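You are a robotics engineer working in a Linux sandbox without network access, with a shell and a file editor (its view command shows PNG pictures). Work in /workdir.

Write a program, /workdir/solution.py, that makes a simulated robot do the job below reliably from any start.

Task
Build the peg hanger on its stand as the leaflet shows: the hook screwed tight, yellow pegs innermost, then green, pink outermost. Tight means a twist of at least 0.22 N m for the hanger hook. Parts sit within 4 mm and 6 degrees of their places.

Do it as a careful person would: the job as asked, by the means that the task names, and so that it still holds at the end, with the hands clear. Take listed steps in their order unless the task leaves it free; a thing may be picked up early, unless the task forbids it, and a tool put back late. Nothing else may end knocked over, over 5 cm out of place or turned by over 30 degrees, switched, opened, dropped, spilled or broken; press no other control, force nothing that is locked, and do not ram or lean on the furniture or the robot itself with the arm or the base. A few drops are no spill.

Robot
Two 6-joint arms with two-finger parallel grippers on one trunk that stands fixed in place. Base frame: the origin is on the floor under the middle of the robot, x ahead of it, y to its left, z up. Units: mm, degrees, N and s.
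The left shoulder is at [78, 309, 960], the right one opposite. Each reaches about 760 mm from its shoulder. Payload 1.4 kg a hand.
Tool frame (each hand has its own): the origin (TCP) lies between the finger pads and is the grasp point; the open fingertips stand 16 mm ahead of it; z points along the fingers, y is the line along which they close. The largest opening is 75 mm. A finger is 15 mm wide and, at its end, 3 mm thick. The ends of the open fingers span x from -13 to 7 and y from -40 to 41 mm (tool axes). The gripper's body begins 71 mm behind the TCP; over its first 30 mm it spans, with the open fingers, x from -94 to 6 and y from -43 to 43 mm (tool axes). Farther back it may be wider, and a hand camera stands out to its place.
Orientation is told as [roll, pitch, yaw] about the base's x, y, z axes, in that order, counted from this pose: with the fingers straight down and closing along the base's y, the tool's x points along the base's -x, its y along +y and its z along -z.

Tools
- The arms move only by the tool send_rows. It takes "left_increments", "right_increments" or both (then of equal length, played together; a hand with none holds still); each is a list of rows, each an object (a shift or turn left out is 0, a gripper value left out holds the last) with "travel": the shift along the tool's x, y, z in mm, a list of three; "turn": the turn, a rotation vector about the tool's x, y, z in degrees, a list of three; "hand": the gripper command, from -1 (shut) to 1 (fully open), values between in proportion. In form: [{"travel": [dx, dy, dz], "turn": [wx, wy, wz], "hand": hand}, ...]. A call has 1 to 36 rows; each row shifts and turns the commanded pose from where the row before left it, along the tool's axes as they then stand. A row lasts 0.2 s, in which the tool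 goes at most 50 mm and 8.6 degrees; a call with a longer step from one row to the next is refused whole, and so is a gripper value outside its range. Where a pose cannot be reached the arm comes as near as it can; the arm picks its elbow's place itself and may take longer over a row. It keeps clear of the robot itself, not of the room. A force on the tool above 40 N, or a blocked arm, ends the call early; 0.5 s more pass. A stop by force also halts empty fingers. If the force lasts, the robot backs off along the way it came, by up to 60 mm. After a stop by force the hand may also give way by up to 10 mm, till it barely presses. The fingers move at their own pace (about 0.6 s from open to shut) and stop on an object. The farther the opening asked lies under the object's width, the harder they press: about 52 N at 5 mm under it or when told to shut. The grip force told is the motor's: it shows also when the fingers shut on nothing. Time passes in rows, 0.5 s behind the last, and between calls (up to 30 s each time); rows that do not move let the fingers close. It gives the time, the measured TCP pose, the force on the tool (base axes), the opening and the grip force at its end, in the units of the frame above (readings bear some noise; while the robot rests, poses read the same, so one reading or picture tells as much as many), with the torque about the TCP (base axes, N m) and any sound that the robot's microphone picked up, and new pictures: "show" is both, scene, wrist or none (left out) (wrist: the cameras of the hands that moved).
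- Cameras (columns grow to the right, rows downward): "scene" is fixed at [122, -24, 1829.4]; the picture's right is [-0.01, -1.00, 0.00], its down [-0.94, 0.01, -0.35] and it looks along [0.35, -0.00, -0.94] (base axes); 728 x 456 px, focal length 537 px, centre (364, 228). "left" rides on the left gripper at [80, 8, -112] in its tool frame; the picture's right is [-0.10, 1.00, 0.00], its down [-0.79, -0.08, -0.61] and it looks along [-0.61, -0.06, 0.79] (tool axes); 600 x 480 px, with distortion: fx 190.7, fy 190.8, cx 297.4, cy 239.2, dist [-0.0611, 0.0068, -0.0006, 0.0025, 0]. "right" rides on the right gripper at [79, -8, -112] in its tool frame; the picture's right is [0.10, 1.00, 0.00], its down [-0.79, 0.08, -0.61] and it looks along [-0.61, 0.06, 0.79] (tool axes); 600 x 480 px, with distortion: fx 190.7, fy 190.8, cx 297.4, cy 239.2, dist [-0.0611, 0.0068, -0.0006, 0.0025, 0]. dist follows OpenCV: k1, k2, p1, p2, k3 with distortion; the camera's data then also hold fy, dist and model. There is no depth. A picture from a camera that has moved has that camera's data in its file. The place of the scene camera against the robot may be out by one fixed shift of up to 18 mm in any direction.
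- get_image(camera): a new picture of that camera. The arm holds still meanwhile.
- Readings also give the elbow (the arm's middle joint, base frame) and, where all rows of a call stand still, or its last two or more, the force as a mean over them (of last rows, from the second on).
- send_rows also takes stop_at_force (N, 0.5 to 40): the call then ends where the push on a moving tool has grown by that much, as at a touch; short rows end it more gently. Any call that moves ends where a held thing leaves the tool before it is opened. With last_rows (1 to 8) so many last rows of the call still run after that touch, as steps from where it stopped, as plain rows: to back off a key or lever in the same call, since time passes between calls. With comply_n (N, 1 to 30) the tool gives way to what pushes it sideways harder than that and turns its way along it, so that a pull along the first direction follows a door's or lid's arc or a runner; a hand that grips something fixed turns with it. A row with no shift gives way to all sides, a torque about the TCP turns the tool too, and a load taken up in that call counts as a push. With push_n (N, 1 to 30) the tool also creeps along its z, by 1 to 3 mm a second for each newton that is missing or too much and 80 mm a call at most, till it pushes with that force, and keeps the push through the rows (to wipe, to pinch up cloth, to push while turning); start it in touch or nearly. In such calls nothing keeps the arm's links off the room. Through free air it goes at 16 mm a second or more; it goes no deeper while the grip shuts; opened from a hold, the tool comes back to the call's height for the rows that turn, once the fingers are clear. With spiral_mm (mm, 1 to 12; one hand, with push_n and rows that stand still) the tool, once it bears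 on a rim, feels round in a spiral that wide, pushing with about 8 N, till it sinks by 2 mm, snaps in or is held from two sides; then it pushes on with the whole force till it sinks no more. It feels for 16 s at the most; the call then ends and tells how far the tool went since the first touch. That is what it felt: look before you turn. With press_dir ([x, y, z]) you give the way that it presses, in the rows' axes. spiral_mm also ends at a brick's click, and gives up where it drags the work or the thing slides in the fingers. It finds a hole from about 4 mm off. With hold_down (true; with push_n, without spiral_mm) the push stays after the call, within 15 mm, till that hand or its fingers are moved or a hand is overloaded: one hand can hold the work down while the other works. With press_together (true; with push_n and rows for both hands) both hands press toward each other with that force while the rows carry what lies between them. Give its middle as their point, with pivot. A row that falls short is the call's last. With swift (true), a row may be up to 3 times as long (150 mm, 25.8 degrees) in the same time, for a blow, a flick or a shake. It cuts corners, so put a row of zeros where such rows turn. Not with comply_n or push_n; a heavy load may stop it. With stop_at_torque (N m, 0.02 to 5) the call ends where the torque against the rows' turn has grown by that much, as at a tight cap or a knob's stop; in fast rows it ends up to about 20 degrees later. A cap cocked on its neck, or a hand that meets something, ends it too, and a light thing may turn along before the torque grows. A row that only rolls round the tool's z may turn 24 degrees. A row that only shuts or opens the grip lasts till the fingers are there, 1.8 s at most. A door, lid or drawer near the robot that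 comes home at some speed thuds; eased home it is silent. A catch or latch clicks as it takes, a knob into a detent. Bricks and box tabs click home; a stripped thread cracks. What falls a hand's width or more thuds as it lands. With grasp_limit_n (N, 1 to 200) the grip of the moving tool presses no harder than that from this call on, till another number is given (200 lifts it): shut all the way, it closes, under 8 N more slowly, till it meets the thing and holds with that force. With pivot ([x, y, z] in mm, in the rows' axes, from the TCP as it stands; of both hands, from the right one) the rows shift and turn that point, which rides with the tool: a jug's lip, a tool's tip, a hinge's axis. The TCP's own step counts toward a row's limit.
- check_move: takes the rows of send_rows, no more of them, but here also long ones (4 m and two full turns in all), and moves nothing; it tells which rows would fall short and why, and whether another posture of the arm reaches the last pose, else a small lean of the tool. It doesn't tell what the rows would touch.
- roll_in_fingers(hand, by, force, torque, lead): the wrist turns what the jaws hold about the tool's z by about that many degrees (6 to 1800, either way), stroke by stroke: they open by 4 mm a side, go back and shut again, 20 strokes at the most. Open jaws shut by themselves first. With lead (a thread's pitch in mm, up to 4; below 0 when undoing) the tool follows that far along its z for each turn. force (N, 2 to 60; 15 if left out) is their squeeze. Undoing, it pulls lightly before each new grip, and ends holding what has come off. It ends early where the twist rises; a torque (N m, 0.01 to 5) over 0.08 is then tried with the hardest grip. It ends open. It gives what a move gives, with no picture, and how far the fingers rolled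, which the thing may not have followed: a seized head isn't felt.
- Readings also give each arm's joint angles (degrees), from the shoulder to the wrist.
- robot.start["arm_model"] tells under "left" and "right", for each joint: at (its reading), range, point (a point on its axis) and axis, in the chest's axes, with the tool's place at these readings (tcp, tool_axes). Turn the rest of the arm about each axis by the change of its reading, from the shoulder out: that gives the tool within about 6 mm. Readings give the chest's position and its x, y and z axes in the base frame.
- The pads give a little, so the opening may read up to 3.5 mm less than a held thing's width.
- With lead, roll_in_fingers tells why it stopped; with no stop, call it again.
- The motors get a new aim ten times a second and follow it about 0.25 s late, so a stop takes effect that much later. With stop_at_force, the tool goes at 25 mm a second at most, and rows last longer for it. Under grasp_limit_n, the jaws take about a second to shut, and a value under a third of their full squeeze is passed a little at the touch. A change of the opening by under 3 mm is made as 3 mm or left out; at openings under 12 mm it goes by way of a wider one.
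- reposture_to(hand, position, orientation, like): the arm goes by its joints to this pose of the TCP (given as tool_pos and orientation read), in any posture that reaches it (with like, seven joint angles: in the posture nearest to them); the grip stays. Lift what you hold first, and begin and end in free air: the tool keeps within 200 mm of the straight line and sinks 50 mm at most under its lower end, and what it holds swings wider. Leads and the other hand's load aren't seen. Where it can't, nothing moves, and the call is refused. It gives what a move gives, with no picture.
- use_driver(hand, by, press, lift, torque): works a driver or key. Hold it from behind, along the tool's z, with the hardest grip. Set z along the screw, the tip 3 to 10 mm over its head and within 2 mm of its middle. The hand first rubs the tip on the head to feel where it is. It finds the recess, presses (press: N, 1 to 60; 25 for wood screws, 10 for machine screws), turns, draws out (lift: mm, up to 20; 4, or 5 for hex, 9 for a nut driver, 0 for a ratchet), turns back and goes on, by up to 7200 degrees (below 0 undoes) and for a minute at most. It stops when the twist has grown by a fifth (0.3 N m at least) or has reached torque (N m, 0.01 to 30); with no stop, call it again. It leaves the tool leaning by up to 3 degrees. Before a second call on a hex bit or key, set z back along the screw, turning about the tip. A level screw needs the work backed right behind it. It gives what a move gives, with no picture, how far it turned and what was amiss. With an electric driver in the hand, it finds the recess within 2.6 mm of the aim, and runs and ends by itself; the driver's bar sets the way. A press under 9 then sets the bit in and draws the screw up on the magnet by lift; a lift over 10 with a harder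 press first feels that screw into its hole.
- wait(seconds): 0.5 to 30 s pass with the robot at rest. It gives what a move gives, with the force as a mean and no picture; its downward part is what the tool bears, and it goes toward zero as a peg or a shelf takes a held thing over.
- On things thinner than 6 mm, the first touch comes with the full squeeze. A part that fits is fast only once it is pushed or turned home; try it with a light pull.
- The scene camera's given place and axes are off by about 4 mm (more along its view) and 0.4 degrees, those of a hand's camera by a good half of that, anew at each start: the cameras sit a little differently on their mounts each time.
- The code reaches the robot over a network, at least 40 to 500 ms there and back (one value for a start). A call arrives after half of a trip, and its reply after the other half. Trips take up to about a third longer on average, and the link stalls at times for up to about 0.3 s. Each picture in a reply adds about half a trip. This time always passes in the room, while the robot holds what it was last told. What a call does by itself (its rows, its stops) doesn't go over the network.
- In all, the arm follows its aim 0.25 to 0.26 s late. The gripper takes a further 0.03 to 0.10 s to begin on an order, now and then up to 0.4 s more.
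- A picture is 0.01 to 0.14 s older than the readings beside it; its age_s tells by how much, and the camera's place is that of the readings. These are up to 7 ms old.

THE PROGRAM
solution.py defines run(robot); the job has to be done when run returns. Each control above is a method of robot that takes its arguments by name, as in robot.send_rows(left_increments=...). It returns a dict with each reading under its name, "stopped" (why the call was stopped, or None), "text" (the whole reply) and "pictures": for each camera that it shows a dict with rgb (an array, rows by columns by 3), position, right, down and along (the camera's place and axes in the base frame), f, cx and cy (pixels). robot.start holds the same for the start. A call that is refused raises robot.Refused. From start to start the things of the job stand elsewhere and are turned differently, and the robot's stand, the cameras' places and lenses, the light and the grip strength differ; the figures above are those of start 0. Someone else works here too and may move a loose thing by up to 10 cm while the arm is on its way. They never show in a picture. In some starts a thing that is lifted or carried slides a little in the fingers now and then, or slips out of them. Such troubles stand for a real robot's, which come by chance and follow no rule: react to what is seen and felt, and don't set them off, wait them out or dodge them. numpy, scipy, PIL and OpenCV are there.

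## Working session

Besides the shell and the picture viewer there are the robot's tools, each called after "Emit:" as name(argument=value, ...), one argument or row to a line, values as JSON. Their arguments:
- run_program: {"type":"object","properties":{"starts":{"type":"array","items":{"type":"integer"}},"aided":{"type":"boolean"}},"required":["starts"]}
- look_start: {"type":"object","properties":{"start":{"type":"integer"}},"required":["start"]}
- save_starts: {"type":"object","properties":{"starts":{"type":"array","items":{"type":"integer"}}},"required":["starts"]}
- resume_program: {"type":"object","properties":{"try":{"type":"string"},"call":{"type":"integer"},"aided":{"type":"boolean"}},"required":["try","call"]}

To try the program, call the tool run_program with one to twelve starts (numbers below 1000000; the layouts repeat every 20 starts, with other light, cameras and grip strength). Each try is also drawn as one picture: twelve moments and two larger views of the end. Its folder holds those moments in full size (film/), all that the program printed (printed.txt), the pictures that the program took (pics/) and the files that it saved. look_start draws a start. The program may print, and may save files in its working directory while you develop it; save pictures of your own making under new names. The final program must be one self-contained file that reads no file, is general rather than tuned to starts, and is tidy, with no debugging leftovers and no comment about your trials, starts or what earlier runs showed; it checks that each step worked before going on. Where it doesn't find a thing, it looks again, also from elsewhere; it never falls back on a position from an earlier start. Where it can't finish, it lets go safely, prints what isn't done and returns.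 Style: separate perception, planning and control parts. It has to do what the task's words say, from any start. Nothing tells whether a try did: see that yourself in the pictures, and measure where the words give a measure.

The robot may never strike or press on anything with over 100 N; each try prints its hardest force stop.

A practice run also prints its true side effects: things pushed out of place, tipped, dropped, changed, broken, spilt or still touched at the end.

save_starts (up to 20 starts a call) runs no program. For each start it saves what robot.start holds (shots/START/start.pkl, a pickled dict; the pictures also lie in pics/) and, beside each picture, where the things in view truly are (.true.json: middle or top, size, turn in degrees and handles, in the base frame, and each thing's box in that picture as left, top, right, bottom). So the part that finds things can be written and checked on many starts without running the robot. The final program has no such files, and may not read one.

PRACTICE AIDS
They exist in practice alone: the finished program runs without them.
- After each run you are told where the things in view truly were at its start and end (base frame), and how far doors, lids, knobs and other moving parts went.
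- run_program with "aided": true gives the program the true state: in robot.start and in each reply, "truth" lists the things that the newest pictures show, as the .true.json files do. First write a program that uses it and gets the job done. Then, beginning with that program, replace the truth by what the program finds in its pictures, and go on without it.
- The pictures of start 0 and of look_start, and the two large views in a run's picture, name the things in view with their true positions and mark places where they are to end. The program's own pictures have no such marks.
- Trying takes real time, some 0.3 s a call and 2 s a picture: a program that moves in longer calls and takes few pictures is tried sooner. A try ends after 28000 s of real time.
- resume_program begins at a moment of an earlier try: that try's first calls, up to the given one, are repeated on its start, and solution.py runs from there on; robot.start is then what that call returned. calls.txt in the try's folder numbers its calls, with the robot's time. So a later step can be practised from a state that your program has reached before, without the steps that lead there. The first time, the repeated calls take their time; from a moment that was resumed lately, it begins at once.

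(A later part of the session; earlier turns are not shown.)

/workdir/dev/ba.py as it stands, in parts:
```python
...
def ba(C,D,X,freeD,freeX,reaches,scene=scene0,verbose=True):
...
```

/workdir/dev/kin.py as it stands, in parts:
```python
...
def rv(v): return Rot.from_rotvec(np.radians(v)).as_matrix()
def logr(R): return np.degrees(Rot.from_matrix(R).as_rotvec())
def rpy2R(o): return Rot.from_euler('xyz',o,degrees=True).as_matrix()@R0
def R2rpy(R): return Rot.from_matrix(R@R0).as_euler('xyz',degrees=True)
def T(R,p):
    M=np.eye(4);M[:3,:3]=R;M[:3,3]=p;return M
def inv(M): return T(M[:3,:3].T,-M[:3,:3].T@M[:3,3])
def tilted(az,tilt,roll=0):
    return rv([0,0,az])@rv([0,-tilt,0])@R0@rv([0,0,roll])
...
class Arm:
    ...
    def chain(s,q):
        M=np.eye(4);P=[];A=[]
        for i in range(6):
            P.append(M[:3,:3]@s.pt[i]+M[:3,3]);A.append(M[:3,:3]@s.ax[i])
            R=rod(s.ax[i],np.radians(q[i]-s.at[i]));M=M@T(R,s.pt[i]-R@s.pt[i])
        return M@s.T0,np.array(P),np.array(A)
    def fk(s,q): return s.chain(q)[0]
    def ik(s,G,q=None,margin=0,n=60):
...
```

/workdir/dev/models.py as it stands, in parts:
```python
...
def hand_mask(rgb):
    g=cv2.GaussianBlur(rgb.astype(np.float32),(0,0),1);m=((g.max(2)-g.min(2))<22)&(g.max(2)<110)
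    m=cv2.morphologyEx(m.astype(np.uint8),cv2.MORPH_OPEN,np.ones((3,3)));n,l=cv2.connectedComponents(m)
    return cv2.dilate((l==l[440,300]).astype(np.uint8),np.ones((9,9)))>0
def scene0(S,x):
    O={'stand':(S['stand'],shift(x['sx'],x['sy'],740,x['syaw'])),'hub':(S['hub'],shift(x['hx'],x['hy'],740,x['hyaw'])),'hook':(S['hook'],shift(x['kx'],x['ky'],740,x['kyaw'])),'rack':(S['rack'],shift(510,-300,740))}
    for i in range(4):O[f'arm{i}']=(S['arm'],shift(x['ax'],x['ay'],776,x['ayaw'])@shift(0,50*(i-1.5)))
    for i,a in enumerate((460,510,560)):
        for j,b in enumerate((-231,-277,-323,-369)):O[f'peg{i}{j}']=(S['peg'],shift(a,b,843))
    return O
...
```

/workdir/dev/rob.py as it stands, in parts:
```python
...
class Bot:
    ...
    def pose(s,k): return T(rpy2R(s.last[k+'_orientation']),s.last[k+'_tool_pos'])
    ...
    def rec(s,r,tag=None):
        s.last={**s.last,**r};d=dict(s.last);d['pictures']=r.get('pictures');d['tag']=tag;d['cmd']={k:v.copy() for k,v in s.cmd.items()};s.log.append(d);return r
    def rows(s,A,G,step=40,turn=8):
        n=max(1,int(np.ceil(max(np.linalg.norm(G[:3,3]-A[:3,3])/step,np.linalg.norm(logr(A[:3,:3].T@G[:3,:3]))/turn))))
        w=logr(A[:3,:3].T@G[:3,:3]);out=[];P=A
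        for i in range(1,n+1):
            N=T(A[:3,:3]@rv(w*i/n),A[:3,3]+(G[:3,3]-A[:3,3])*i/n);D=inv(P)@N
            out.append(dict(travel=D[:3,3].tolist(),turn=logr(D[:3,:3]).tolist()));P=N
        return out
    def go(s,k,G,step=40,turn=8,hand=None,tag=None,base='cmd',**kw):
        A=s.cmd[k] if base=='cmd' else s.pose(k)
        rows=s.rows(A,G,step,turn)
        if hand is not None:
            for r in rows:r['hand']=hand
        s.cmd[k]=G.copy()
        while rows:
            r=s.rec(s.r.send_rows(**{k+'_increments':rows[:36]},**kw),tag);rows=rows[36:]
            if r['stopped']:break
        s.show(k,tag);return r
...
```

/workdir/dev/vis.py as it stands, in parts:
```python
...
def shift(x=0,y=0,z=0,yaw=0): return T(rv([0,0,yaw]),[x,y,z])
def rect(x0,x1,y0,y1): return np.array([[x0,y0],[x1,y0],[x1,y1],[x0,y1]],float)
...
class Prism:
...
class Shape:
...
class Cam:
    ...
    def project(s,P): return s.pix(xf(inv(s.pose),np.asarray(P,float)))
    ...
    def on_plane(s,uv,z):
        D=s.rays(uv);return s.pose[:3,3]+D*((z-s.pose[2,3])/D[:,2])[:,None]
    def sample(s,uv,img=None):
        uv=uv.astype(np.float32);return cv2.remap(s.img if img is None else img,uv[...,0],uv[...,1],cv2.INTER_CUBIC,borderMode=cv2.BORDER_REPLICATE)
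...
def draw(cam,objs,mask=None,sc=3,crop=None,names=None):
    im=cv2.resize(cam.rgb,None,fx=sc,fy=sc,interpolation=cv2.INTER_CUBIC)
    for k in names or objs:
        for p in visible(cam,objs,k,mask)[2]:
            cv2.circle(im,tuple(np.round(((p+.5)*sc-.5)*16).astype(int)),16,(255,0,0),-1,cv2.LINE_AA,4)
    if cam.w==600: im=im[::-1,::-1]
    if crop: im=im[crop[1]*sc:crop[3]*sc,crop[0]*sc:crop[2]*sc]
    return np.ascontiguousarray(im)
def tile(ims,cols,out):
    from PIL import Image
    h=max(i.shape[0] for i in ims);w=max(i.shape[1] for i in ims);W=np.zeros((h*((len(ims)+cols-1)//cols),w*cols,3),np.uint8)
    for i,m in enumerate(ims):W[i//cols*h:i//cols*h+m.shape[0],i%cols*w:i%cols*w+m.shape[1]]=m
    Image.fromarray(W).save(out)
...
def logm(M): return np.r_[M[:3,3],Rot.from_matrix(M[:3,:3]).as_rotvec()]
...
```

```bash
cd /workdir; cat > dev/t7.py <<'E'
import sys,pickle;sys.path.insert(0,'dev')
from ba import *
D,X,R=pickle.load(open('dev/ba2.pkl','rb'))
st=pickle.load(open('runs/005_start20/log.pkl','rb'))[0]
for k in('left','right'):
    A=Arm(st,k);rows=[]
    for kk,n,d,rd,ps,info,f in R:
        if kk!=k or f<.72:continue
        P=T(rpy2R(d[k+'_orientation']),d[k+'_tool_pos']);q=np.array(d[k+'_joint angles'])[A.I];M,Pt,Ax=A.chain(q)
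        qc,_=A.ik(d['cmd'][k],q)
        y=logm(inv(rd)@ps);Rc=rd[:3,:3];pc=rd[:3,3]
        tw=lambda a,p:np.r_[Rc.T@np.cross(a,pc-p),Rc.T@a]*np.pi/180
        tr=lambda a:np.r_[Rc.T@a,0,0,0]
        F={}
        F['off']=[tw(a,p) for a,p in zip(Ax,Pt)]
        F['cam']=[np.r_[e,0,0,0] for e in np.eye(3)]+[np.r_[0,0,0,e]*np.pi/180 for e in np.eye(3)]
        F['base']=[tr(e) for e in np.eye(3)]+[tw(e,Pt[0]) for e in np.eye(3)[:2]]
        com=[(Pt[1]+Pt[2])/2,(Pt[2]+Pt[3])/2,Pt[4],xf(M,np.array([-35,0,-90.]))];m=[1.2,1.,.5,.8]
        tau=[sum(Ax[j]@np.cross(c-Pt[j],[0,0,-9.8e-3*w]) for c,w in list(zip(com,m))[[0,0,1,2,3,3][j]:]) for j in range(6)]
        F['sag']=[F['off'][j]*tau[j] for j in range(1,6)]
        F['len']=[tr((Pt[j+1]-Pt[j])/np.linalg.norm(Pt[j+1]-Pt[j])) for j in range(5)]+[tr(Ax[1])]
        F['gain']=[F['off'][j]*(q[j]-A.at[j])/50 for j in range(6)]
        F['play']=[F['off'][j]*np.tanh((qc-q)[j]/.15) for j in range(6)]
        F['gplay']=[F['off'][j]*np.tanh(tau[j]/.05) for j in range(3,6)]
        F['twist']=[tw((Pt[j+1]-Pt[j])/np.linalg.norm(Pt[j+1]-Pt[j]),Pt[j]) for j in range(1,3)]+[tw(np.cross(Ax[j],Ax[j+1]),Pt[j+1]) for j in(0,3,4)]+[tw(np.cross(Ax[j],(Pt[j+1]-Pt[j])/np.linalg.norm(Pt[j+1]-Pt[j])),Pt[j+1]) for j in(1,2)]
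        X_=inv(rd)@P;B=np.zeros((6,6));B[:3,:3]=np.eye(3);B[:3,3:]=np.cross(np.eye(3),X_[:3,3]).T;B[3:,3:]=np.eye(3)*180/np.pi;B=np.kron(np.eye(2),Rc)@B
        rows.append((y,F,B,np.linalg.inv(np.linalg.inv(info)*.5+np.diag([.2**2]*3+[.001**2]*3))))
    for use in(['off'],['off','cam'],['off','cam','sag'],['off','cam','base'],['off','cam','base','sag'],['off','cam','base','sag','play'],['off','cam','base','sag','gplay'],['off','cam','base','sag','len'],['off','cam','base','sag','gain'],['off','cam','base','sag','twist'],list(F)):
        J=[np.array(sum((F[u] for u in use),[])).T for y,F,B,W in rows];H=sum(j.T@r[3]@j for j,r in zip(J,rows))+np.eye(J[0].shape[1])*.3
        x=np.linalg.solve(H,sum(j.T@r[3]@r[0] for j,r in zip(J,rows)))
        res=np.array([r[2]@(r[0]-j@x) for j,r in zip(J,rows)]);chi=np.mean([(r[0]-j@x)@r[3]@(r[0]-j@x) for j,r in zip(J,rows)])
        print(k,use,'rms',res.std(0),'chi',chi.round(1))
        if len(use)>6 or use==['off','cam','base','sag','play']:
            i=0
            for u in use:print('     ',u,x[i:i+len(F[u])]);i+=len(F[u])
E
time python3 dev/t7.py
```

```text
left ['off'] rms [0.92 1.14 0.84 0.28 0.3  0.16] chi 72.9
left ['off', 'cam'] rms [0.88 0.75 0.65 0.2  0.17 0.14] chi 37.7
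left ['off', 'cam', 'sag'] rms [0.91 0.74 0.56 0.19 0.12 0.13] chi 33.1
left ['off', 'cam', 'base'] rms [0.61 0.78 0.5  0.13 0.15 0.12] chi 22.3
left ['off', 'cam', 'base', 'sag'] rms [0.57 0.74 0.48 0.1  0.1  0.11] chi 18.3
left ['off', 'cam', 'base', 'sag', 'play'] rms [0.38 0.51 0.39 0.07 0.1  0.07] chi 8.5
      off [ 0.46  1.01 -0.07 -0.16  1.68 -1.5 ]
      cam [ 0.18 -0.   -0.71  0.01 -0.33  0.86]
      base [ 0.28 -3.1   0.52 -0.08 -1.01]
      sag [-0.01  0.04  0.22  0.51  2.31]
      play [-0.1  -0.06 -0.02 -0.06 -0.14 -0.06]
left ['off', 'cam', 'base', 'sag', 'gplay'] rms [0.57 0.74 0.48 0.1  0.1  0.11] chi 18.2
left ['off', 'cam', 'base', 'sag', 'len'] rms [0.57 0.73 0.47 0.1  0.1  0.11] chi 17.9
left ['off', 'cam', 'base', 'sag', 'gain'] rms [0.57 0.73 0.48 0.1  0.1  0.1 ] chi 17.4
left ['off', 'cam', 'base', 'sag', 'twist'] rms [0.57 0.74 0.48 0.1  0.1  0.11] chi 18.2
left ['off', 'cam', 'base', 'sag', 'len', 'gain', 'play', 'gplay', 'twist'] rms [0.39 0.49 0.37 0.07 0.09 0.07] chi 7.5
      off [ 0.48 -0.72  0.82 -1.25  1.74 -1.51]
      cam [ 0.09 -0.34 -0.32  0.   -0.27  0.81]
      base [ 1.05 -3.33 -0.31 -0.08 -0.99]
      sag [ 0.2  -0.12  0.33  0.24 -0.02]
      len [-0.91  0.17 -0.2   0.56 -0.78 -0.56]
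      gain [ 0.11 -0.95  0.07  0.04 -0.05  0.01]
      play [-0.1  -0.06 -0.03 -0.05 -0.14 -0.06]
      gplay [1.31 0.02 0.21]
      twist [-0.03  0.09 -0.13  0.06  0.03 -0.01  0.03]
right ['off'] rms [1.21 2.45 2.02 0.21 0.33 0.17] chi 167.0
right ['off', 'cam'] rms [1.   1.35 1.92 0.21 0.33 0.17] chi 107.1
right ['off', 'cam', 'sag'] rms [0.94 1.38 1.85 0.16 0.31 0.11] chi 90.3
right ['off', 'cam', 'base'] rms [0.92 1.03 1.93 0.2  0.32 0.18] chi 91.6
right ['off', 'cam', 'base', 'sag'] rms [0.87 0.95 1.71 0.12 0.28 0.11] chi 66.6
right ['off', 'cam', 'base', 'sag', 'play'] rms [0.79 0.8  1.66 0.11 0.27 0.08] chi 57.2
      off [-0.41 -0.82  0.67  1.95 -0.78 -2.44]
      cam [-2.98 -4.41  4.02 -0.14  0.2  -0.47]
      base [ 4.82  2.14 -4.01  0.18 -0.44]
      sag [ 0.15 -0.34  1.14  0.92  3.3 ]
      play [-0.13 -0.06  0.03 -0.02 -0.12 -0.06]
right ['off', 'cam', 'base', 'sag', 'gplay'] rms [0.87 0.95 1.71 0.12 0.28 0.11] chi 66.2
right ['off', 'cam', 'base', 'sag', 'len'] rms [0.66 0.94 1.64 0.11 0.27 0.11] chi 56.0
right ['off', 'cam', 'base', 'sag', 'gain'] rms [0.94 0.99 1.34 0.12 0.25 0.11] chi 57.3
right ['off', 'cam', 'base', 'sag', 'twist'] rms [0.81 0.91 1.72 0.12 0.28 0.1 ] chi 64.7
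right ['off', 'cam', 'base', 'sag', 'len', 'gain', 'play', 'gplay', 'twist'] rms [0.61 0.72 1.05 0.08 0.21 0.07] chi 30.1
      off [-0.17  7.17  0.06  0.   -0.82 -2.57]
      cam [-2.9   1.22 -2.63 -0.17  0.29 -0.39]
      base [ 4.77  2.29  3.47  0.15 -0.38]
      sag [-0.98 -0.15  2.77 -0.23  0.  ]
      len [ 9.1  -2.25  0.73  0.22 13.37 -2.23]
      gain [ 0.07  6.29  0.49  1.15 -0.39  0.01]
      play [-0.13 -0.08 -0.03 -0.07 -0.13 -0.06]
      gplay [-0.09  0.04  0.08]
      twist [-0.22  0.15  0.31 -0.09 -0.06  0.21  0.13]
real	0m0.594s
user	0m0.658s
sys	0m0.097s
```

```bash
cd /workdir; python3 - <<'E'
s=open('dev/t7.py').read()
s=s[:s.index("    for use in(")]+'''    use=['off','cam','base','sag','play']
    J=[np.array(sum((F[u] for u in use),[])).T for y,F,B,W in rows];w=np.ones(len(J))
    for it in range(10):
        H=sum(a*j.T@r[3]@j for a,j,r in zip(w,J,rows))+np.eye(J[0].shape[1])*.3
        x=np.linalg.solve(H,sum(a*j.T@r[3]@r[0] for a,j,r in zip(w,J,rows)))
        res=np.array([r[2]@(r[0]-j@x) for j,r in zip(J,rows)]);chi=np.array([(r[0]-j@x)@r[3]@(r[0]-j@x) for j,r in zip(J,rows)]);w=1/(1+chi/10)
    print(k,chi.round(0),res[chi<40].std(0));print(res[chi>40]);i=0
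    for u in use:print('     ',u,x[i:i+len(F[u])]);i+=len(F[u])
'''
open('dev/t8.py','w').write(s)
E
python3 dev/t8.py
cat > dev/t9.py <<'E'
import sys,pickle;sys.path.insert(0,'dev')
from ba import *
D,X,R=pickle.load(open('dev/ba2.pkl','rb'))
L=pickle.load(open('runs/005_start20/log.pkl','rb'))
R={n:(k,d,rd,ps) for k,n,d,rd,ps,_,_ in R}
def tool(n):
    k,d,rd,ps=R[n];return ps@inv(rd)@T(rpy2R(d[k+'_orientation']),d[k+'_tool_pos'])
c=Cam(L[2]['pictures']['left']);c.pose=R[2][3];M=tool(3)
ims=[]
for y in(37.5,-37.5):
    g=np.stack(np.meshgrid(np.arange(-110,110,.3),[y],np.arange(-190,30,.3),indexing='ij'),-1)[:,0].transpose(1,0,2)
    im=np.clip(255*(np.clip(c.sample(c.project(xf(M,g))),0,255)/255)**.6,0,255).astype(np.uint8)
    for v in range(-100,101,20):cv2.line(im,(int((v+110)/.3),0),(int((v+110)/.3),800),(255,0,0) if v==0 else (0,120,255),1)
    for v in range(-180,21,20):cv2.line(im,(0,int((v+190)/.3)),(800,int((v+190)/.3)),(255,0,0) if v==0 else (0,120,255),1)
    ims.append(im)
tile(ims,2,'v/a.png');print(xf(inv(M),c.pose[:3,3]))
E
python3 dev/t9.py
```

```text
left [10.  2.  1.  4. 16. 23.  8.  7.  4.  2.  7.  5.  5. 10.  6.  6. 10.  6.  1.  6. 10.  4.  9.  9.  5. 74.  8.  9.  3.  3.  9. 19.  8.  4.  7.  3. 16.  3.  7.  2.] [0.37 0.47 0.35 0.06 0.1  0.07]
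[[ 0.65  1.62  1.27 -0.13 -0.07  0.18]]
      off [ 0.47  0.87  0.01 -0.16  1.69 -1.47]
      cam [ 0.21 -0.01 -0.84 -0.01 -0.36  0.9 ]
      base [ 0.51 -3.19  0.39 -0.09 -1.  ]
      sag [0.   0.03 0.23 0.57 1.73]
      play [-0.11 -0.06 -0.02 -0.05 -0.14 -0.06]
right [   1.    1.    1.    1.    0.    0.    1.    1.    0.    0.   14.    4.   10.   13.    6.    9.    2.    3.   10.    4.   30.    5.    4.   63.    5.    2.   19. 2937.   21.   46.   41.    7.    8.
    3.   19.   16.   23.    3.    2.   14.    5.] [0.35 0.47 0.27 0.06 0.1  0.07]
[[ -0.97   1.94  -0.02  -0.03   0.06   0.19]
 [ -5.83  -2.37 -12.59  -0.75   1.82  -0.07]
 [  0.79   1.08  -0.55   0.03  -0.23   0.15]
 [ -1.18   1.19   1.07  -0.25  -0.13  -0.1 ]]
      off [-0.48  0.49 -0.41  1.1  -0.99 -3.03]
      cam [-1.73 -3.51  3.91 -0.06 -0.15  0.05]
      base [ 4.41  1.74  1.48 -0.   -0.57]
      sag [0.02 0.09 0.34 0.8  1.04]
      play [-0.15 -0.06 -0.01 -0.03 -0.13 -0.08]
[-144.77  189.04   20.26]
```

View /workdir/v/a.png

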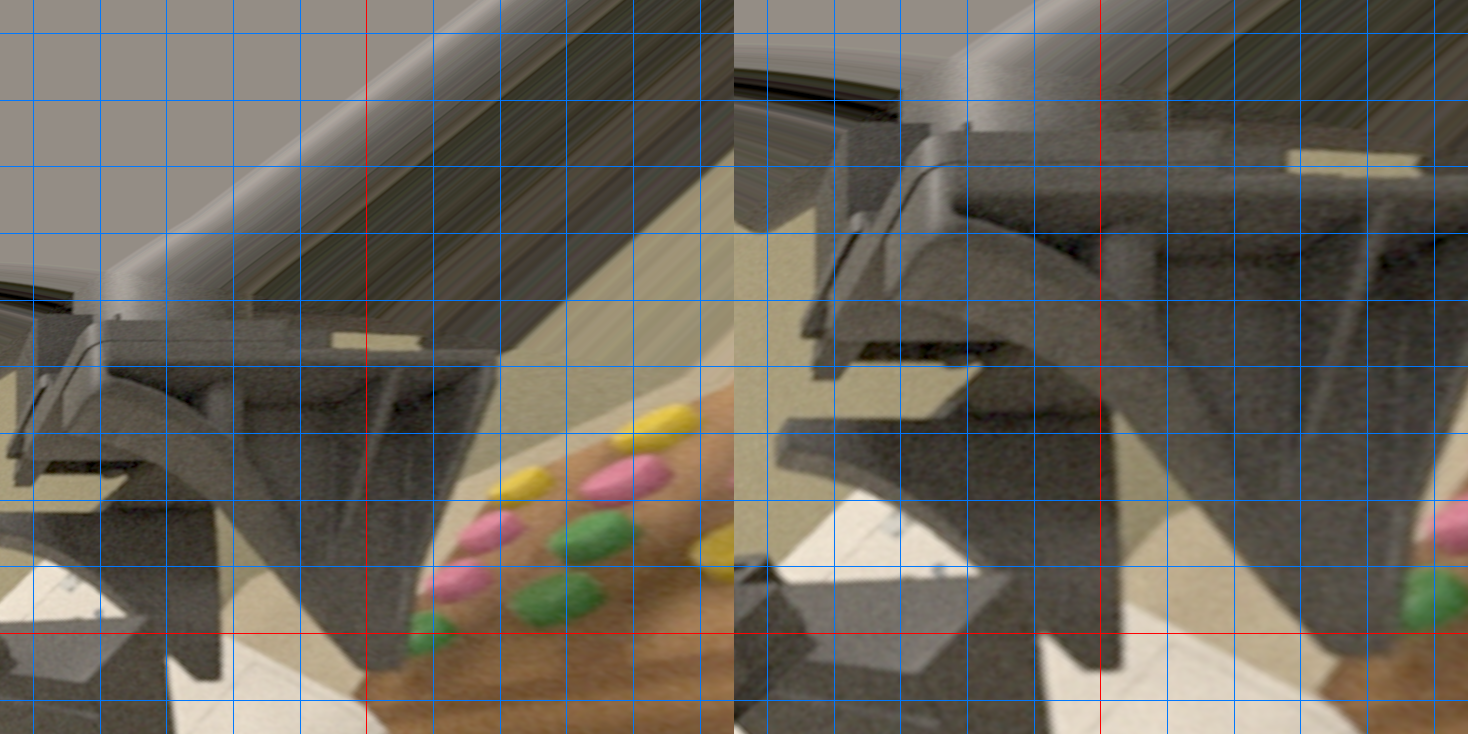

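```bash
cd /workdir; cat > solution.py <<'E'
import sys,os
sys.path.insert(0,'/workdir/dev')
from rob import *
import rob
rob.Bot.show=lambda *a:None
np.set_printoptions(suppress=True,linewidth=200,precision=2)
DB=np.array([.25,.9,.45,.5,.55,.38])
def run(robot):
    b=Bot(robot);rng=np.random.default_rng(1)
    def path(k,Q):
        rows=[]
        for q in Q:
            G=b.arm[k].fk(q);D=inv(b.cmd[k])@G;rows.append(dict(travel=D[:3,3].tolist(),turn=logr(D[:3,:3]).tolist()));b.cmd[k]=G
        r=b.rec(robot.send_rows(**{k+'_increments':rows}))
        if r['stopped']:print(r['stopped'])
    for k,p,az,tl in(('left',[545,0,930],-35,35),):
        G=T(tilted(az,tl),p);A=b.arm[k]
        b.go(k,G)
        b.rec(robot.reposture_to(hand=k,position=list(map(float,p)),orientation=R2rpy(G[:3,:3]).tolist()))
        alt=lambda a0,a1,n,rep=1:list(np.repeat(np.linspace(a0,a1,n)*(-1.)**np.arange(n),rep))+[0]
        s1=np.ones(6);s2=np.array([1,1,-1,-1,1,1])
        for name,W,sg in(('none',[0,0,0],s1),('a',alt(2,.8,10),s1),('a-',alt(2,.8,10),s2),('b',alt(3,1,16),s1),('b-',alt(3,1,16),s2),('c',alt(1.6,.6,10,2),s1),('c-',alt(1.6,.6,10,2),s2),('d',alt(2,.8,30),s1),('d-',alt(2,.8,30),s2),('e',alt(4,1,30),s2)):
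            E=[];Eq=[];t0=b.last['time']
            for i in range(12):
                H=G.copy();H[:3,3]+=rng.normal(size=3)*3;H[:3,:3]=H[:3,:3]@rv(rng.normal(size=3));q,_=A.ik(H)
                path(k,[q+DB*sg*w for w in W]);E.append((b.pose(k)-H)[:3,3]@rv([0,0,az]));Eq.append(b.q(k)-q)
            print(name,'mean',np.mean(E,0),'sd',np.std(E,0),'q sd',np.std(Eq,0),np.mean(Eq,0),round((b.last['time']-t0)/12,1))
E
```

```text
(no output)
```

Emit:
run_program(
  starts=[20],
)

```text
start 20: the program crashed; ended at 18 s after 15 calls; force stops 0; side effects: none; picture: runs/006_start20/film.png
truly, at the start (base frame, mm): hanger hub middle [551.0, 158.0, 765.0], turned -94.0 degrees; hanger arm middle [414.0, 295.0, 761.0], turned -74.0 degrees; hanger arm middle [462.0, 308.0, 761.0], turned -74.0 degrees; hanger arm middle [510.0, 322.0, 761.0], turned -74.0 degrees; hanger arm middle [558.0, 336.0, 761.0], turned -74.0 degrees; hanging peg middle [510.0, -369.0, 797.0], turned -90.0 degrees; hanging peg middle [460.0, -231.0, 797.0], turned -90.0 degrees; hanging peg middle [460.0, -369.0, 797.0], turned -90.0 degrees; hanging peg middle [560.0, -369.0, 797.0], turned -90.0 degrees; hanging peg middle [460.0, -323.0, 797.0], turned -90.0 degrees; hanging peg middle [510.0, -277.0, 797.0], turned -90.0 degrees; hanging peg middle [560.0, -231.0, 797.0], turned -90.0 degrees; hanging peg middle [510.0, -231.0, 797.0], turned -90.0 degrees; hanging peg middle [560.0, -277.0, 797.0], turned -90.0 degrees; hanging peg middle [560.0, -323.0, 797.0], turned -90.0 degrees; hanging peg middle [460.0, -277.0, 797.0], turned -90.0 degrees
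truly, at the end (base frame, mm): hanger hub middle [551.0, 158.0, 765.0], turned -94.0 degrees; hanger arm middle [414.0, 295.0, 761.0], turned -74.0 degrees; hanger arm middle [462.0, 308.0, 761.0], turned -74.0 degrees; hanger arm middle [510.0, 322.0, 761.0], turned -74.0 degrees; hanger arm middle [558.0, 336.0, 761.0], turned -74.0 degrees; hanging peg middle [510.0, -369.0, 797.0], turned -90.0 degrees; hanging peg middle [460.0, -231.0, 797.0], turned -90.0 degrees; hanging peg middle [460.0, -369.0, 797.0], turned -90.0 degrees; hanging peg middle [560.0, -369.0, 797.0], turned -90.0 degrees; hanging peg middle [460.0, -323.0, 797.0], turned -90.0 degrees; hanging peg middle [510.0, -277.0, 797.0], turned -90.0 degrees; hanging peg middle [560.0, -231.0, 797.0], turned -90.0 degrees; hanging peg middle [510.0, -231.0, 797.0], turned -90.0 degrees; hanging peg middle [560.0, -277.0, 797.0], turned -90.0 degrees; hanging peg middle [560.0, -323.0, 797.0], turned -90.0 degrees; hanging peg middle [460.0, -277.0, 797.0], turned -90.0 degrees
none mean [-0.45 -0.47 -2.94] sd [1.78 1.24 8.53] q sd [0.21 0.98 0.44 0.52 0.45 0.29] [ 0.02  0.17  0.24 -0.12 -0.02  0.11] 1.3
Traceback (most recent call last):
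  File "solution.py", line 26, in run
    path(k,[q+DB*sg*w for w in W]);E.append((b.pose(k)-H)[:3,3]@rv([0,0,az]));Eq.append(b.q(k)-q)
    ~~~~^^^^^^^^^^^^^^^^^^^^^^^^^^
  File "solution.py", line 14, in path
    r=b.rec(robot.send_rows(**{k+'_increments':rows}))
            ~~~~~~~~~~~~~~~^^^^^^^^^^^^^^^^^^^^^^^^^^
Refused: row 2 steps farther than a row can; nothing moved
```

```bash
cd /workdir; python3 - <<'E'
s=open('solution.py').read()
s=s.replace("r=b.rec(robot.send_rows(**{k+'_increments':rows}))","r=b.rec(robot.send_rows(**{k+'_increments':rows},swift=bool(max(np.linalg.norm(x['travel']) for x in rows)>49 or max(np.linalg.norm(x['turn']) for x in rows)>8.5)))")
s=s.replace("s2=np.array([1,1,-1,-1,1,1])","s2=np.array([1,1,-1,-1,-1,1])")
s=s.replace("(('none',[0,0,0],s1),('a',alt(2,.8,10),s1),","(('a',alt(1.5,.6,10),s1),('aa-',alt(1.5,.6,10),s2),").replace("('b',alt(3,1,16),s1),","").replace("('d',alt(2,.8,30),s1),","('d',alt(1.5,.6,30),s1),").replace(",('e',alt(4,1,30),s2)","")
open('solution.py','w').write(s)
E
```

```text
(no output)
```

Emit:
run_program(
  starts=[20],
)

```text
start 20: the program ran to its end; ended at 436 s after 98 calls; force stops 0; side effects: none; picture: runs/007_start20/film.png
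truly, at the start (base frame, mm): hanger hub middle [551.0, 158.0, 765.0], turned -94.0 degrees; hanger arm middle [414.0, 295.0, 761.0], turned -74.0 degrees; hanger arm middle [462.0, 308.0, 761.0], turned -74.0 degrees; hanger arm middle [510.0, 322.0, 761.0], turned -74.0 degrees; hanger arm middle [558.0, 336.0, 761.0], turned -74.0 degrees; hanging peg middle [510.0, -369.0, 797.0], turned -90.0 degrees; hanging peg middle [460.0, -231.0, 797.0], turned -90.0 degrees; hanging peg middle [460.0, -369.0, 797.0], turned -90.0 degrees; hanging peg middle [560.0, -369.0, 797.0], turned -90.0 degrees; hanging peg middle [460.0, -323.0, 797.0], turned -90.0 degrees; hanging peg middle [510.0, -277.0, 797.0], turned -90.0 degrees; hanging peg middle [560.0, -231.0, 797.0], turned -90.0 degrees; hanging peg middle [510.0, -231.0, 797.0], turned -90.0 degrees; hanging peg middle [560.0, -277.0, 797.0], turned -90.0 degrees; hanging peg middle [560.0, -323.0, 797.0], turned -90.0 degrees; hanging peg middle [460.0, -277.0, 797.0], turned -90.0 degrees
truly, at the end (base frame, mm): hanger hub middle [551.0, 158.0, 765.0], turned -94.0 degrees; hanger arm middle [414.0, 295.0, 761.0], turned -74.0 degrees; hanger arm middle [462.0, 308.0, 761.0], turned -74.0 degrees; hanger arm middle [510.0, 322.0, 761.0], turned -74.0 degrees; hanger arm middle [558.0, 336.0, 761.0], turned -74.0 degrees; hanging peg middle [510.0, -369.0, 797.0], turned -90.0 degrees; hanging peg middle [460.0, -231.0, 797.0], turned -90.0 degrees; hanging peg middle [460.0, -369.0, 797.0], turned -90.0 degrees; hanging peg middle [560.0, -369.0, 797.0], turned -90.0 degrees; hanging peg middle [460.0, -323.0, 797.0], turned -90.0 degrees; hanging peg middle [510.0, -277.0, 797.0], turned -90.0 degrees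; hanging peg middle [560.0, -231.0, 797.0], turned -90.0 degrees; hanging peg middle [510.0, -231.0, 797.0], turned -90.0 degrees; hanging peg middle [560.0, -277.0, 797.0], turned -90.0 degrees; hanging peg middle [560.0, -323.0, 797.0], turned -90.0 degrees; hanging peg middle [460.0, -277.0, 797.0], turned -90.0 degrees
a mean [-0.58 -0.48 -3.27] sd [0.47 0.56 2.07] q sd [0.07 0.19 0.36 0.23 0.09 0.09] [ 0.02  0.16  0.34 -0.15  0.02  0.09] 2.9
aa- mean [-1.04 -0.28 -4.08] sd [0.79 0.46 2.78] q sd [0.04 0.29 0.26 0.14 0.07 0.09] [ 0.03  0.12  0.52 -0.22  0.03  0.03] 2.9
a- mean [-0.51 -0.41 -2.8 ] sd [0.67 0.59 2.36] q sd [0.07 0.14 0.29 0.26 0.11 0.09] [ 0.04  0.15  0.25 -0.11  0.01 -0.03] 2.9
b- mean [-0.67 -0.33 -3.17] sd [0.61 0.63 1.56] q sd [0.08 0.15 0.35 0.23 0.11 0.11] [ 0.04  0.25  0.14  0.02  0.07 -0.03] 4.1
c mean [-0.36 -0.99 -3.47] sd [0.73 0.47 2.09] q sd [0.07 0.16 0.2  0.24 0.06 0.1 ] [ 0.11  0.15  0.43 -0.27  0.08  0.01] 4.9
c- mean [-1.12 -1.06 -3.47] sd [0.63 0.55 2.31] q sd [0.07 0.21 0.24 0.22 0.08 0.1 ] [ 0.11 -0.01  0.7  -0.32  0.1   0.02] 4.9
d mean [-0.62 -0.98 -2.99] sd [0.61 0.56 1.89] q sd [0.06 0.17 0.26 0.16 0.07 0.08] [ 0.15  0.07  0.4  -0.19  0.17 -0.01] 6.9
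d- mean [-0.49 -1.4  -2.38] sd [0.74 0.52 2.14] q sd [0.06 0.14 0.42 0.3  0.1  0.09] [0.18 0.21 0.01 0.11 0.16 0.01] 6.9
```

```bash
cd /workdir; cat > dev/t10.py <<'E'
import sys,pickle;sys.path.insert(0,'dev')
from ba import *
def grid(c,M,f,ar,br,res=.3,gam=.6):
    a,b=np.meshgrid(np.arange(*ar,res),np.arange(*br,res));g=f(a,b)
    im=np.clip(255*(np.clip(c.sample(c.project(xf(M,g))),0,255)/255)**gam,0,255).astype(np.uint8);return im
def lines(im,ar,br,res=.3):
    for v in range(-400,401,20):
        cv2.line(im,(int((v-ar[0])/res),0),(int((v-ar[0])/res),2000),(255,0,0) if v==0 else (0,120,255),1)
        cv2.line(im,(0,int((v-br[0])/res)),(2000,int((v-br[0])/res)),(255,0,0) if v==0 else (0,120,255),1)
    return im
ims=[]
for k in('left','right'):
    acc=[]
    for s in range(20):
        d=pickle.load(open(f'shots/{s}/start.pkl','rb'));c=Cam(d['pictures'][k]);M=T(rpy2R(d[k+'_orientation']),d[k+'_tool_pos'])
        acc.append(grid(c,M,lambda a,b:np.stack([a*0+5.5,a,b],-1),(-90,90),(-130,30)))
    ims.append(lines(np.median(acc,0).astype(np.uint8),(-90,90),(-130,30)))
d=pickle.load(open('shots/8/start.pkl','rb'));c=Cam(d['pictures']['scene']);M=T(rpy2R(d['left_orientation']),d['left_tool_pos'])
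ims.append(lines(grid(c,M,lambda a,b:np.stack([a,a*0,b],-1),(-150,150),(-300,30),.5),(-150,150),(-300,30),.5))
d=pickle.load(open('shots/7/start.pkl','rb'));c=Cam(d['pictures']['scene']);M=T(rpy2R(d['left_orientation']),d['left_tool_pos'])
ims.append(lines(grid(c,M,lambda a,b:np.stack([b,a,a*0-112],-1),(-150,150),(-150,180),.5),(-150,150),(-150,180),.5))
tile(ims,2,'v/a.png')
E
python3 dev/t10.py
```

```text
(no output)
```

View /workdir/v/a.png

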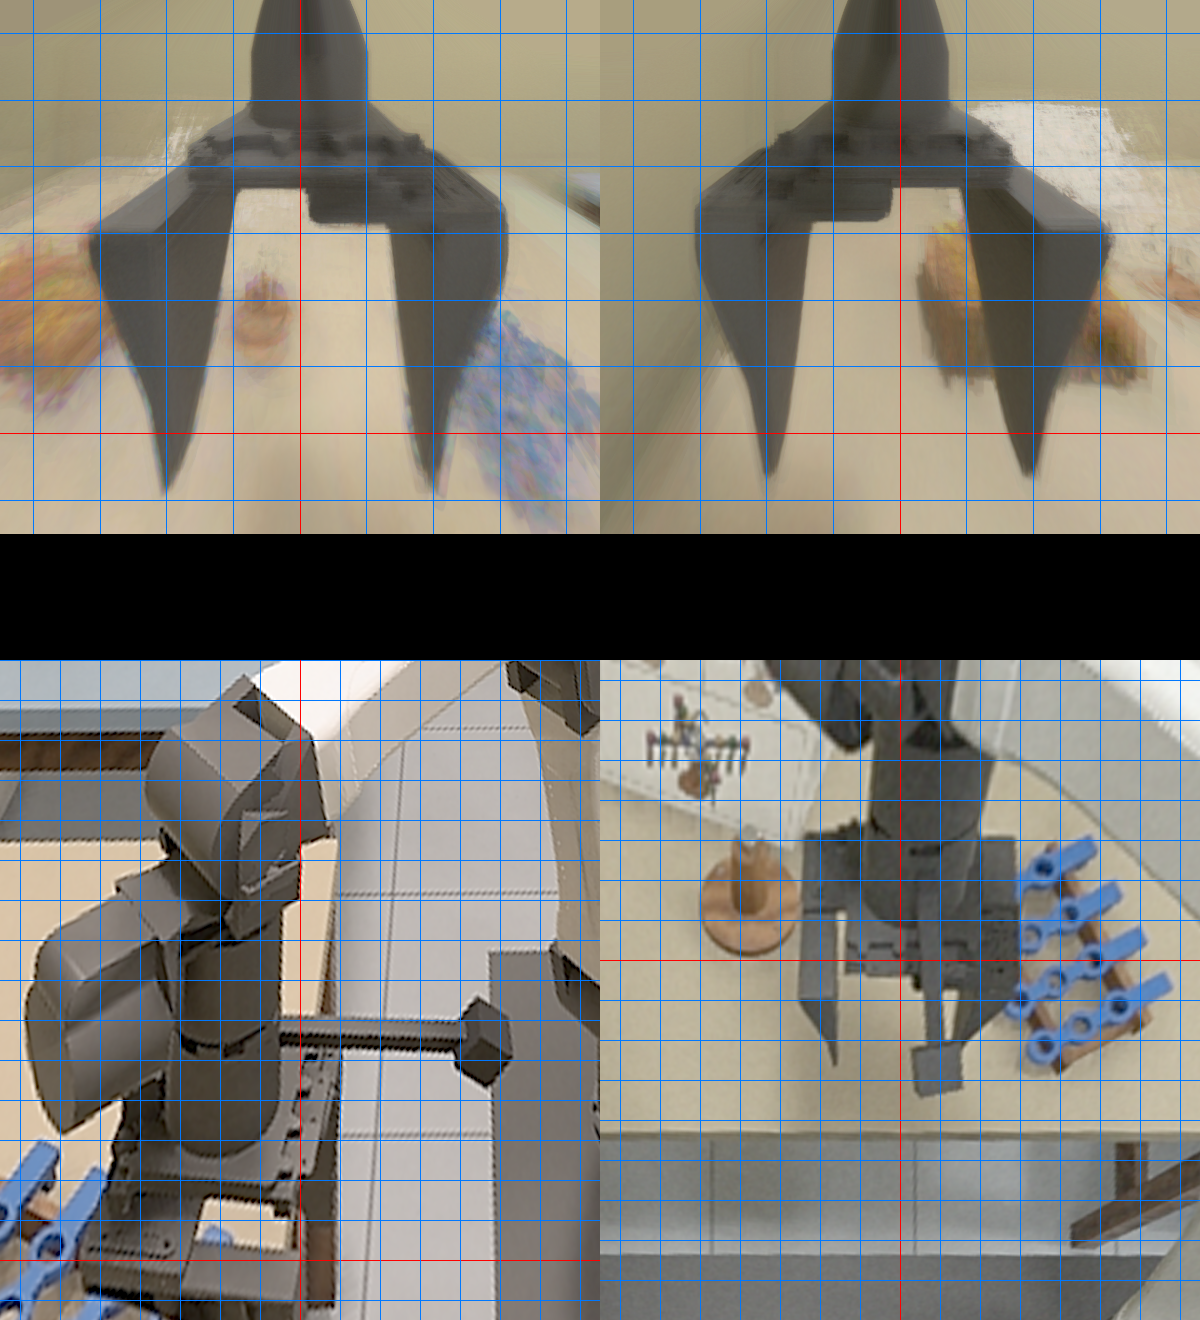

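```bash
cd /workdir; cat > dev/t11.py <<'E'
import sys,pickle;sys.path.insert(0,'dev')
from ba import *
for k in('left','right'):
    for s in range(0,20,2):
        d=pickle.load(open(f'shots/{s}/start.pkl','rb'));c=Cam(d['pictures'][k]);M=T(rpy2R(d[k+'_orientation']),d[k+'_tool_pos'])
        X=inv(M)@c.read;g=cv2.GaussianBlur(c.img,(0,0),.7);m=(g.max(2)<.5*np.percentile(g[190:260,220:380].max(2),80))&(g.max(2)-g.min(2)<22)
        m=cv2.morphologyEx(m.astype(np.uint8),cv2.MORPH_OPEN,np.ones((2,2)));n,l=cv2.connectedComponents(m);ys,xs=np.nonzero(l==l[440,300])
        t=[(xs[i][ys[i].argmin()],ys[i].min()) for i in(xs<300,xs>=300)]
        print(k,s,X[:3,3],logr(X[:3,:3]),np.array(t).ravel(),c.project(xf(M,np.array([[5.5,-38.5,16],[5.5,38.5,16]]))).ravel(),c.f,c.c,c.k[0])
E
python3 dev/t11.py
```

```text
left 0 [  79.45    7.15 -111.62] [-28.41 -31.44  91.71] [246 224 516 141] [248.39 217.6  347.77 209.18] [190.7 190.8] [297.4 239.2] -0.0611
left 2 [  79.8     7.83 -111.54] [-28.38 -31.48  91.79] [245 223 346 213] [247.86 218.16 347.08 209.63] [190.7 190.8] [297.4 239.2] -0.0611
left 4 [  79.14    7.31 -111.53] [-28.35 -31.39  91.81] [247 221 346 213] [248.17 217.67 347.67 209.09] [190.7 190.8] [297.4 239.2] -0.0611
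left 6 [  79.37    7.41 -111.53] [-28.39 -31.44  91.78] [250 218 598 130] [248.11 217.71 347.54 209.17] [190.7 190.8] [297.4 239.2] -0.0611
left 8 [  79.88    8.   -111.58] [-28.5  -31.3   91.73] [250 225 350 215] [247.   218.37 346.13 209.89] [190.7 190.8] [297.4 239.2] -0.0611
left 10 [  79.21    7.94 -111.12] [-28.45 -31.35  91.69] [247 224 345 215] [246.93 217.88 346.59 209.45] [190.7 190.8] [297.4 239.2] -0.0611
left 12 [  79.11    8.12 -111.6 ] [-28.37 -31.35  91.83] [244 222 384 209] [247.07 217.76 346.47 209.13] [190.7 190.8] [297.4 239.2] -0.0611
left 14 [  79.06    6.99 -111.55] [-28.32 -31.34  91.81] [249 224 596 128] [248.5  217.69 348.05 209.12] [190.7 190.8] [297.4 239.2] -0.0611
left 16 [  80.17    7.73 -111.63] [-28.58 -31.26  91.79] [244 221 348 211] [247.22 218.63 346.22 210.05] [190.7 190.8] [297.4 239.2] -0.0611
left 18 [  79.23    7.74 -111.65] [-28.3  -31.5   91.76] [246 220 349 211] [248.01 217.52 347.4  209.05] [190.7 190.8] [297.4 239.2] -0.0611
right 0 [  80.07   -7.91 -111.44] [-30.55 -27.73  81.02] [250 215 354 224] [247.47 210.18 346.59 218.68] [190.7 190.8] [297.4 239.2] -0.0611
right 2 [  79.39   -7.45 -111.62] [-30.53 -27.81  81.16] [241 211 344 219] [247.19 209.26 346.54 217.58] [190.7 190.8] [297.4 239.2] -0.0611
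right 4 [  79.85   -7.75 -111.95] [-30.45 -27.81  81.07] [243 213 343 222] [247.81 209.67 346.75 218.13] [190.7 190.8] [297.4 239.2] -0.0611
right 6 [  80.17   -7.68 -111.6 ] [-30.49 -27.74  81.18] [247 213 349 222] [247.46 210.44 346.48 218.68] [190.7 190.8] [297.4 239.2] -0.0611
right 8 [  79.26   -7.56 -111.51] [-30.65 -27.71  81.11] [244 214 350 223] [246.78 209.08 346.23 217.44] [190.7 190.8] [297.4 239.2] -0.0611
right 10 [  79.22   -8.42 -111.62] [-30.52 -27.72  81.01] [245 211 349 219] [248.16 209.21 347.47 217.8 ] [190.7 190.8] [297.4 239.2] -0.0611
right 12 [  79.4    -8.53 -111.49] [-30.58 -27.69  81.1 ] [248 213 348 222] [248.13 209.53 347.46 217.94] [190.7 190.8] [297.4 239.2] -0.0611
right 14 [  79.87   -7.9  -111.7 ] [-30.43 -27.76  81.12] [246 216 350 225] [247.9  210.06 346.96 218.44] [190.7 190.8] [297.4 239.2] -0.0611
right 16 [  79.42   -7.34 -111.7 ] [-30.67 -27.67  81.12] [244 211 348 220] [246.41 209.18 345.72 217.49] [190.7 190.8] [297.4 239.2] -0.0611
right 18 [  79.37   -8.42 -111.73] [-30.46 -27.79  81.1 ] [245 214 348 223] [248.53 209.37 347.75 217.81] [190.7 190.8] [297.4 239.2] -0.0611
```

```bash
cd /workdir; cat > dev/t12.py <<'E'
import sys,pickle;sys.path.insert(0,'dev')
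import models,ba as B
from ba import *
L0=pickle.load(open('runs/003_start0/log.pkl','rb'));_,_,PP=pickle.load(open('dev/ba1.pkl','rb'))
c=Cam(L0[-1]['pictures']['scene']);c.pose=PP[-1]
b=c.on_plane([[289,167],[474,183]],741);print(b,np.linalg.norm(b[0]-b[1]))
for z in(940,960,980,1000):
    t=c.on_plane([[285,35],[503,54]],z);print(z,t.ravel(),np.linalg.norm(t[0]-t[1]),np.linalg.norm(t-b,axis=1))
L=pickle.load(open('runs/005_start20/log.pkl','rb'))
D,X,R=pickle.load(open('dev/ba2.pkl','rb'));C=[]
for k,n,d,rd,ps,_,f in R[16::2]:
    c=Cam(L[n]['pictures'][k]);c.pose=ps;c.mask=hand_mask(c.rgb);C.append(c)
old=shapes
def shapes2(d,ref=None):
    S=old(d,ref);g=type('d',(),d)
    S['leaf']=Shape([Prism(rect(0,g.lh,-g.lw/2,g.lw/2),-.5,0,T(rv([0,-g.la,0]),[0,0,g.lz]),edges='t')],10,ref and ref['leaf'])
    S['rails']=Shape([Prism(rect(x-g.rw/2,x+g.rw/2,-g.rl,g.rl),-36,-10) for x in(g.r0,g.r1)],4,ref and ref['rails'])
    return S
def scene(S,x):
    O=scene0(S,x);O['leaf']=(S['leaf'],shift(x['lx'],x['ly'],740,x['lyaw']));O['rails']=(S['rails'],shift(x['ax'],x['ay'],776,x['ayaw']));return O
B.shapes=shapes2
m=b.mean(0);e=b[0]-b[1]
D.update(lh=297,lw=np.linalg.norm(e),la=52,lz=1,rw=12,rl=98,r0=-44,r1=40);X.update(lx=m[0],ly=m[1],lyaw=np.degrees(np.arctan2(e[1],e[0]))-90)
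ba(C,D,X,['lh','lw','la','lz','rw','rl','r0','r1'],['lx','ly','lyaw'],[10,10,8,6,6,4,4,3,2,2],scene=scene,verbose=False)
print({k:round(float(D[k]),1) for k in['lh','lw','la','lz','rw','rl','r0','r1']},[X[k] for k in['lx','ly','lyaw']])
O=scene(shapes2(D),X)
tile([draw(C[i],O,C[i].mask,2,(100,100,500,400),['leaf','rails']) for i in(1,6,10,24)],2,'v/a.png')
E
python3 dev/t12.py
```

```text
[[ 693.88  145.32  741.  ]
 [ 650.47 -276.62  741.  ]] 424.16717049731795
940 [ 899.2   136.82  940.    848.58 -313.21  940.  ] 452.87025260463344 [286.06 283.17]
960 [ 882.23  133.44  960.    832.72 -306.67  960.  ] 442.8847340230757 [289.1  286.49]
980 [ 865.25  130.07  980.    816.86 -300.12  980.  ] 432.8992154415179 [294.49 292.16]
1000 [ 848.28  126.7  1000.    801.   -293.57 1000.  ] 422.91369685996006 [302.1  300.05]
{'lh': 279.0, 'lw': 421.5, 'la': 56.5, 'lz': 6.6, 'rw': 9.6, 'rl': 99.8, 'r0': -46.0, 'r1': 40.2} [np.float64(669.7067836909486), np.float64(-65.07181786820254), np.float64(-6.440466383017521)]
```

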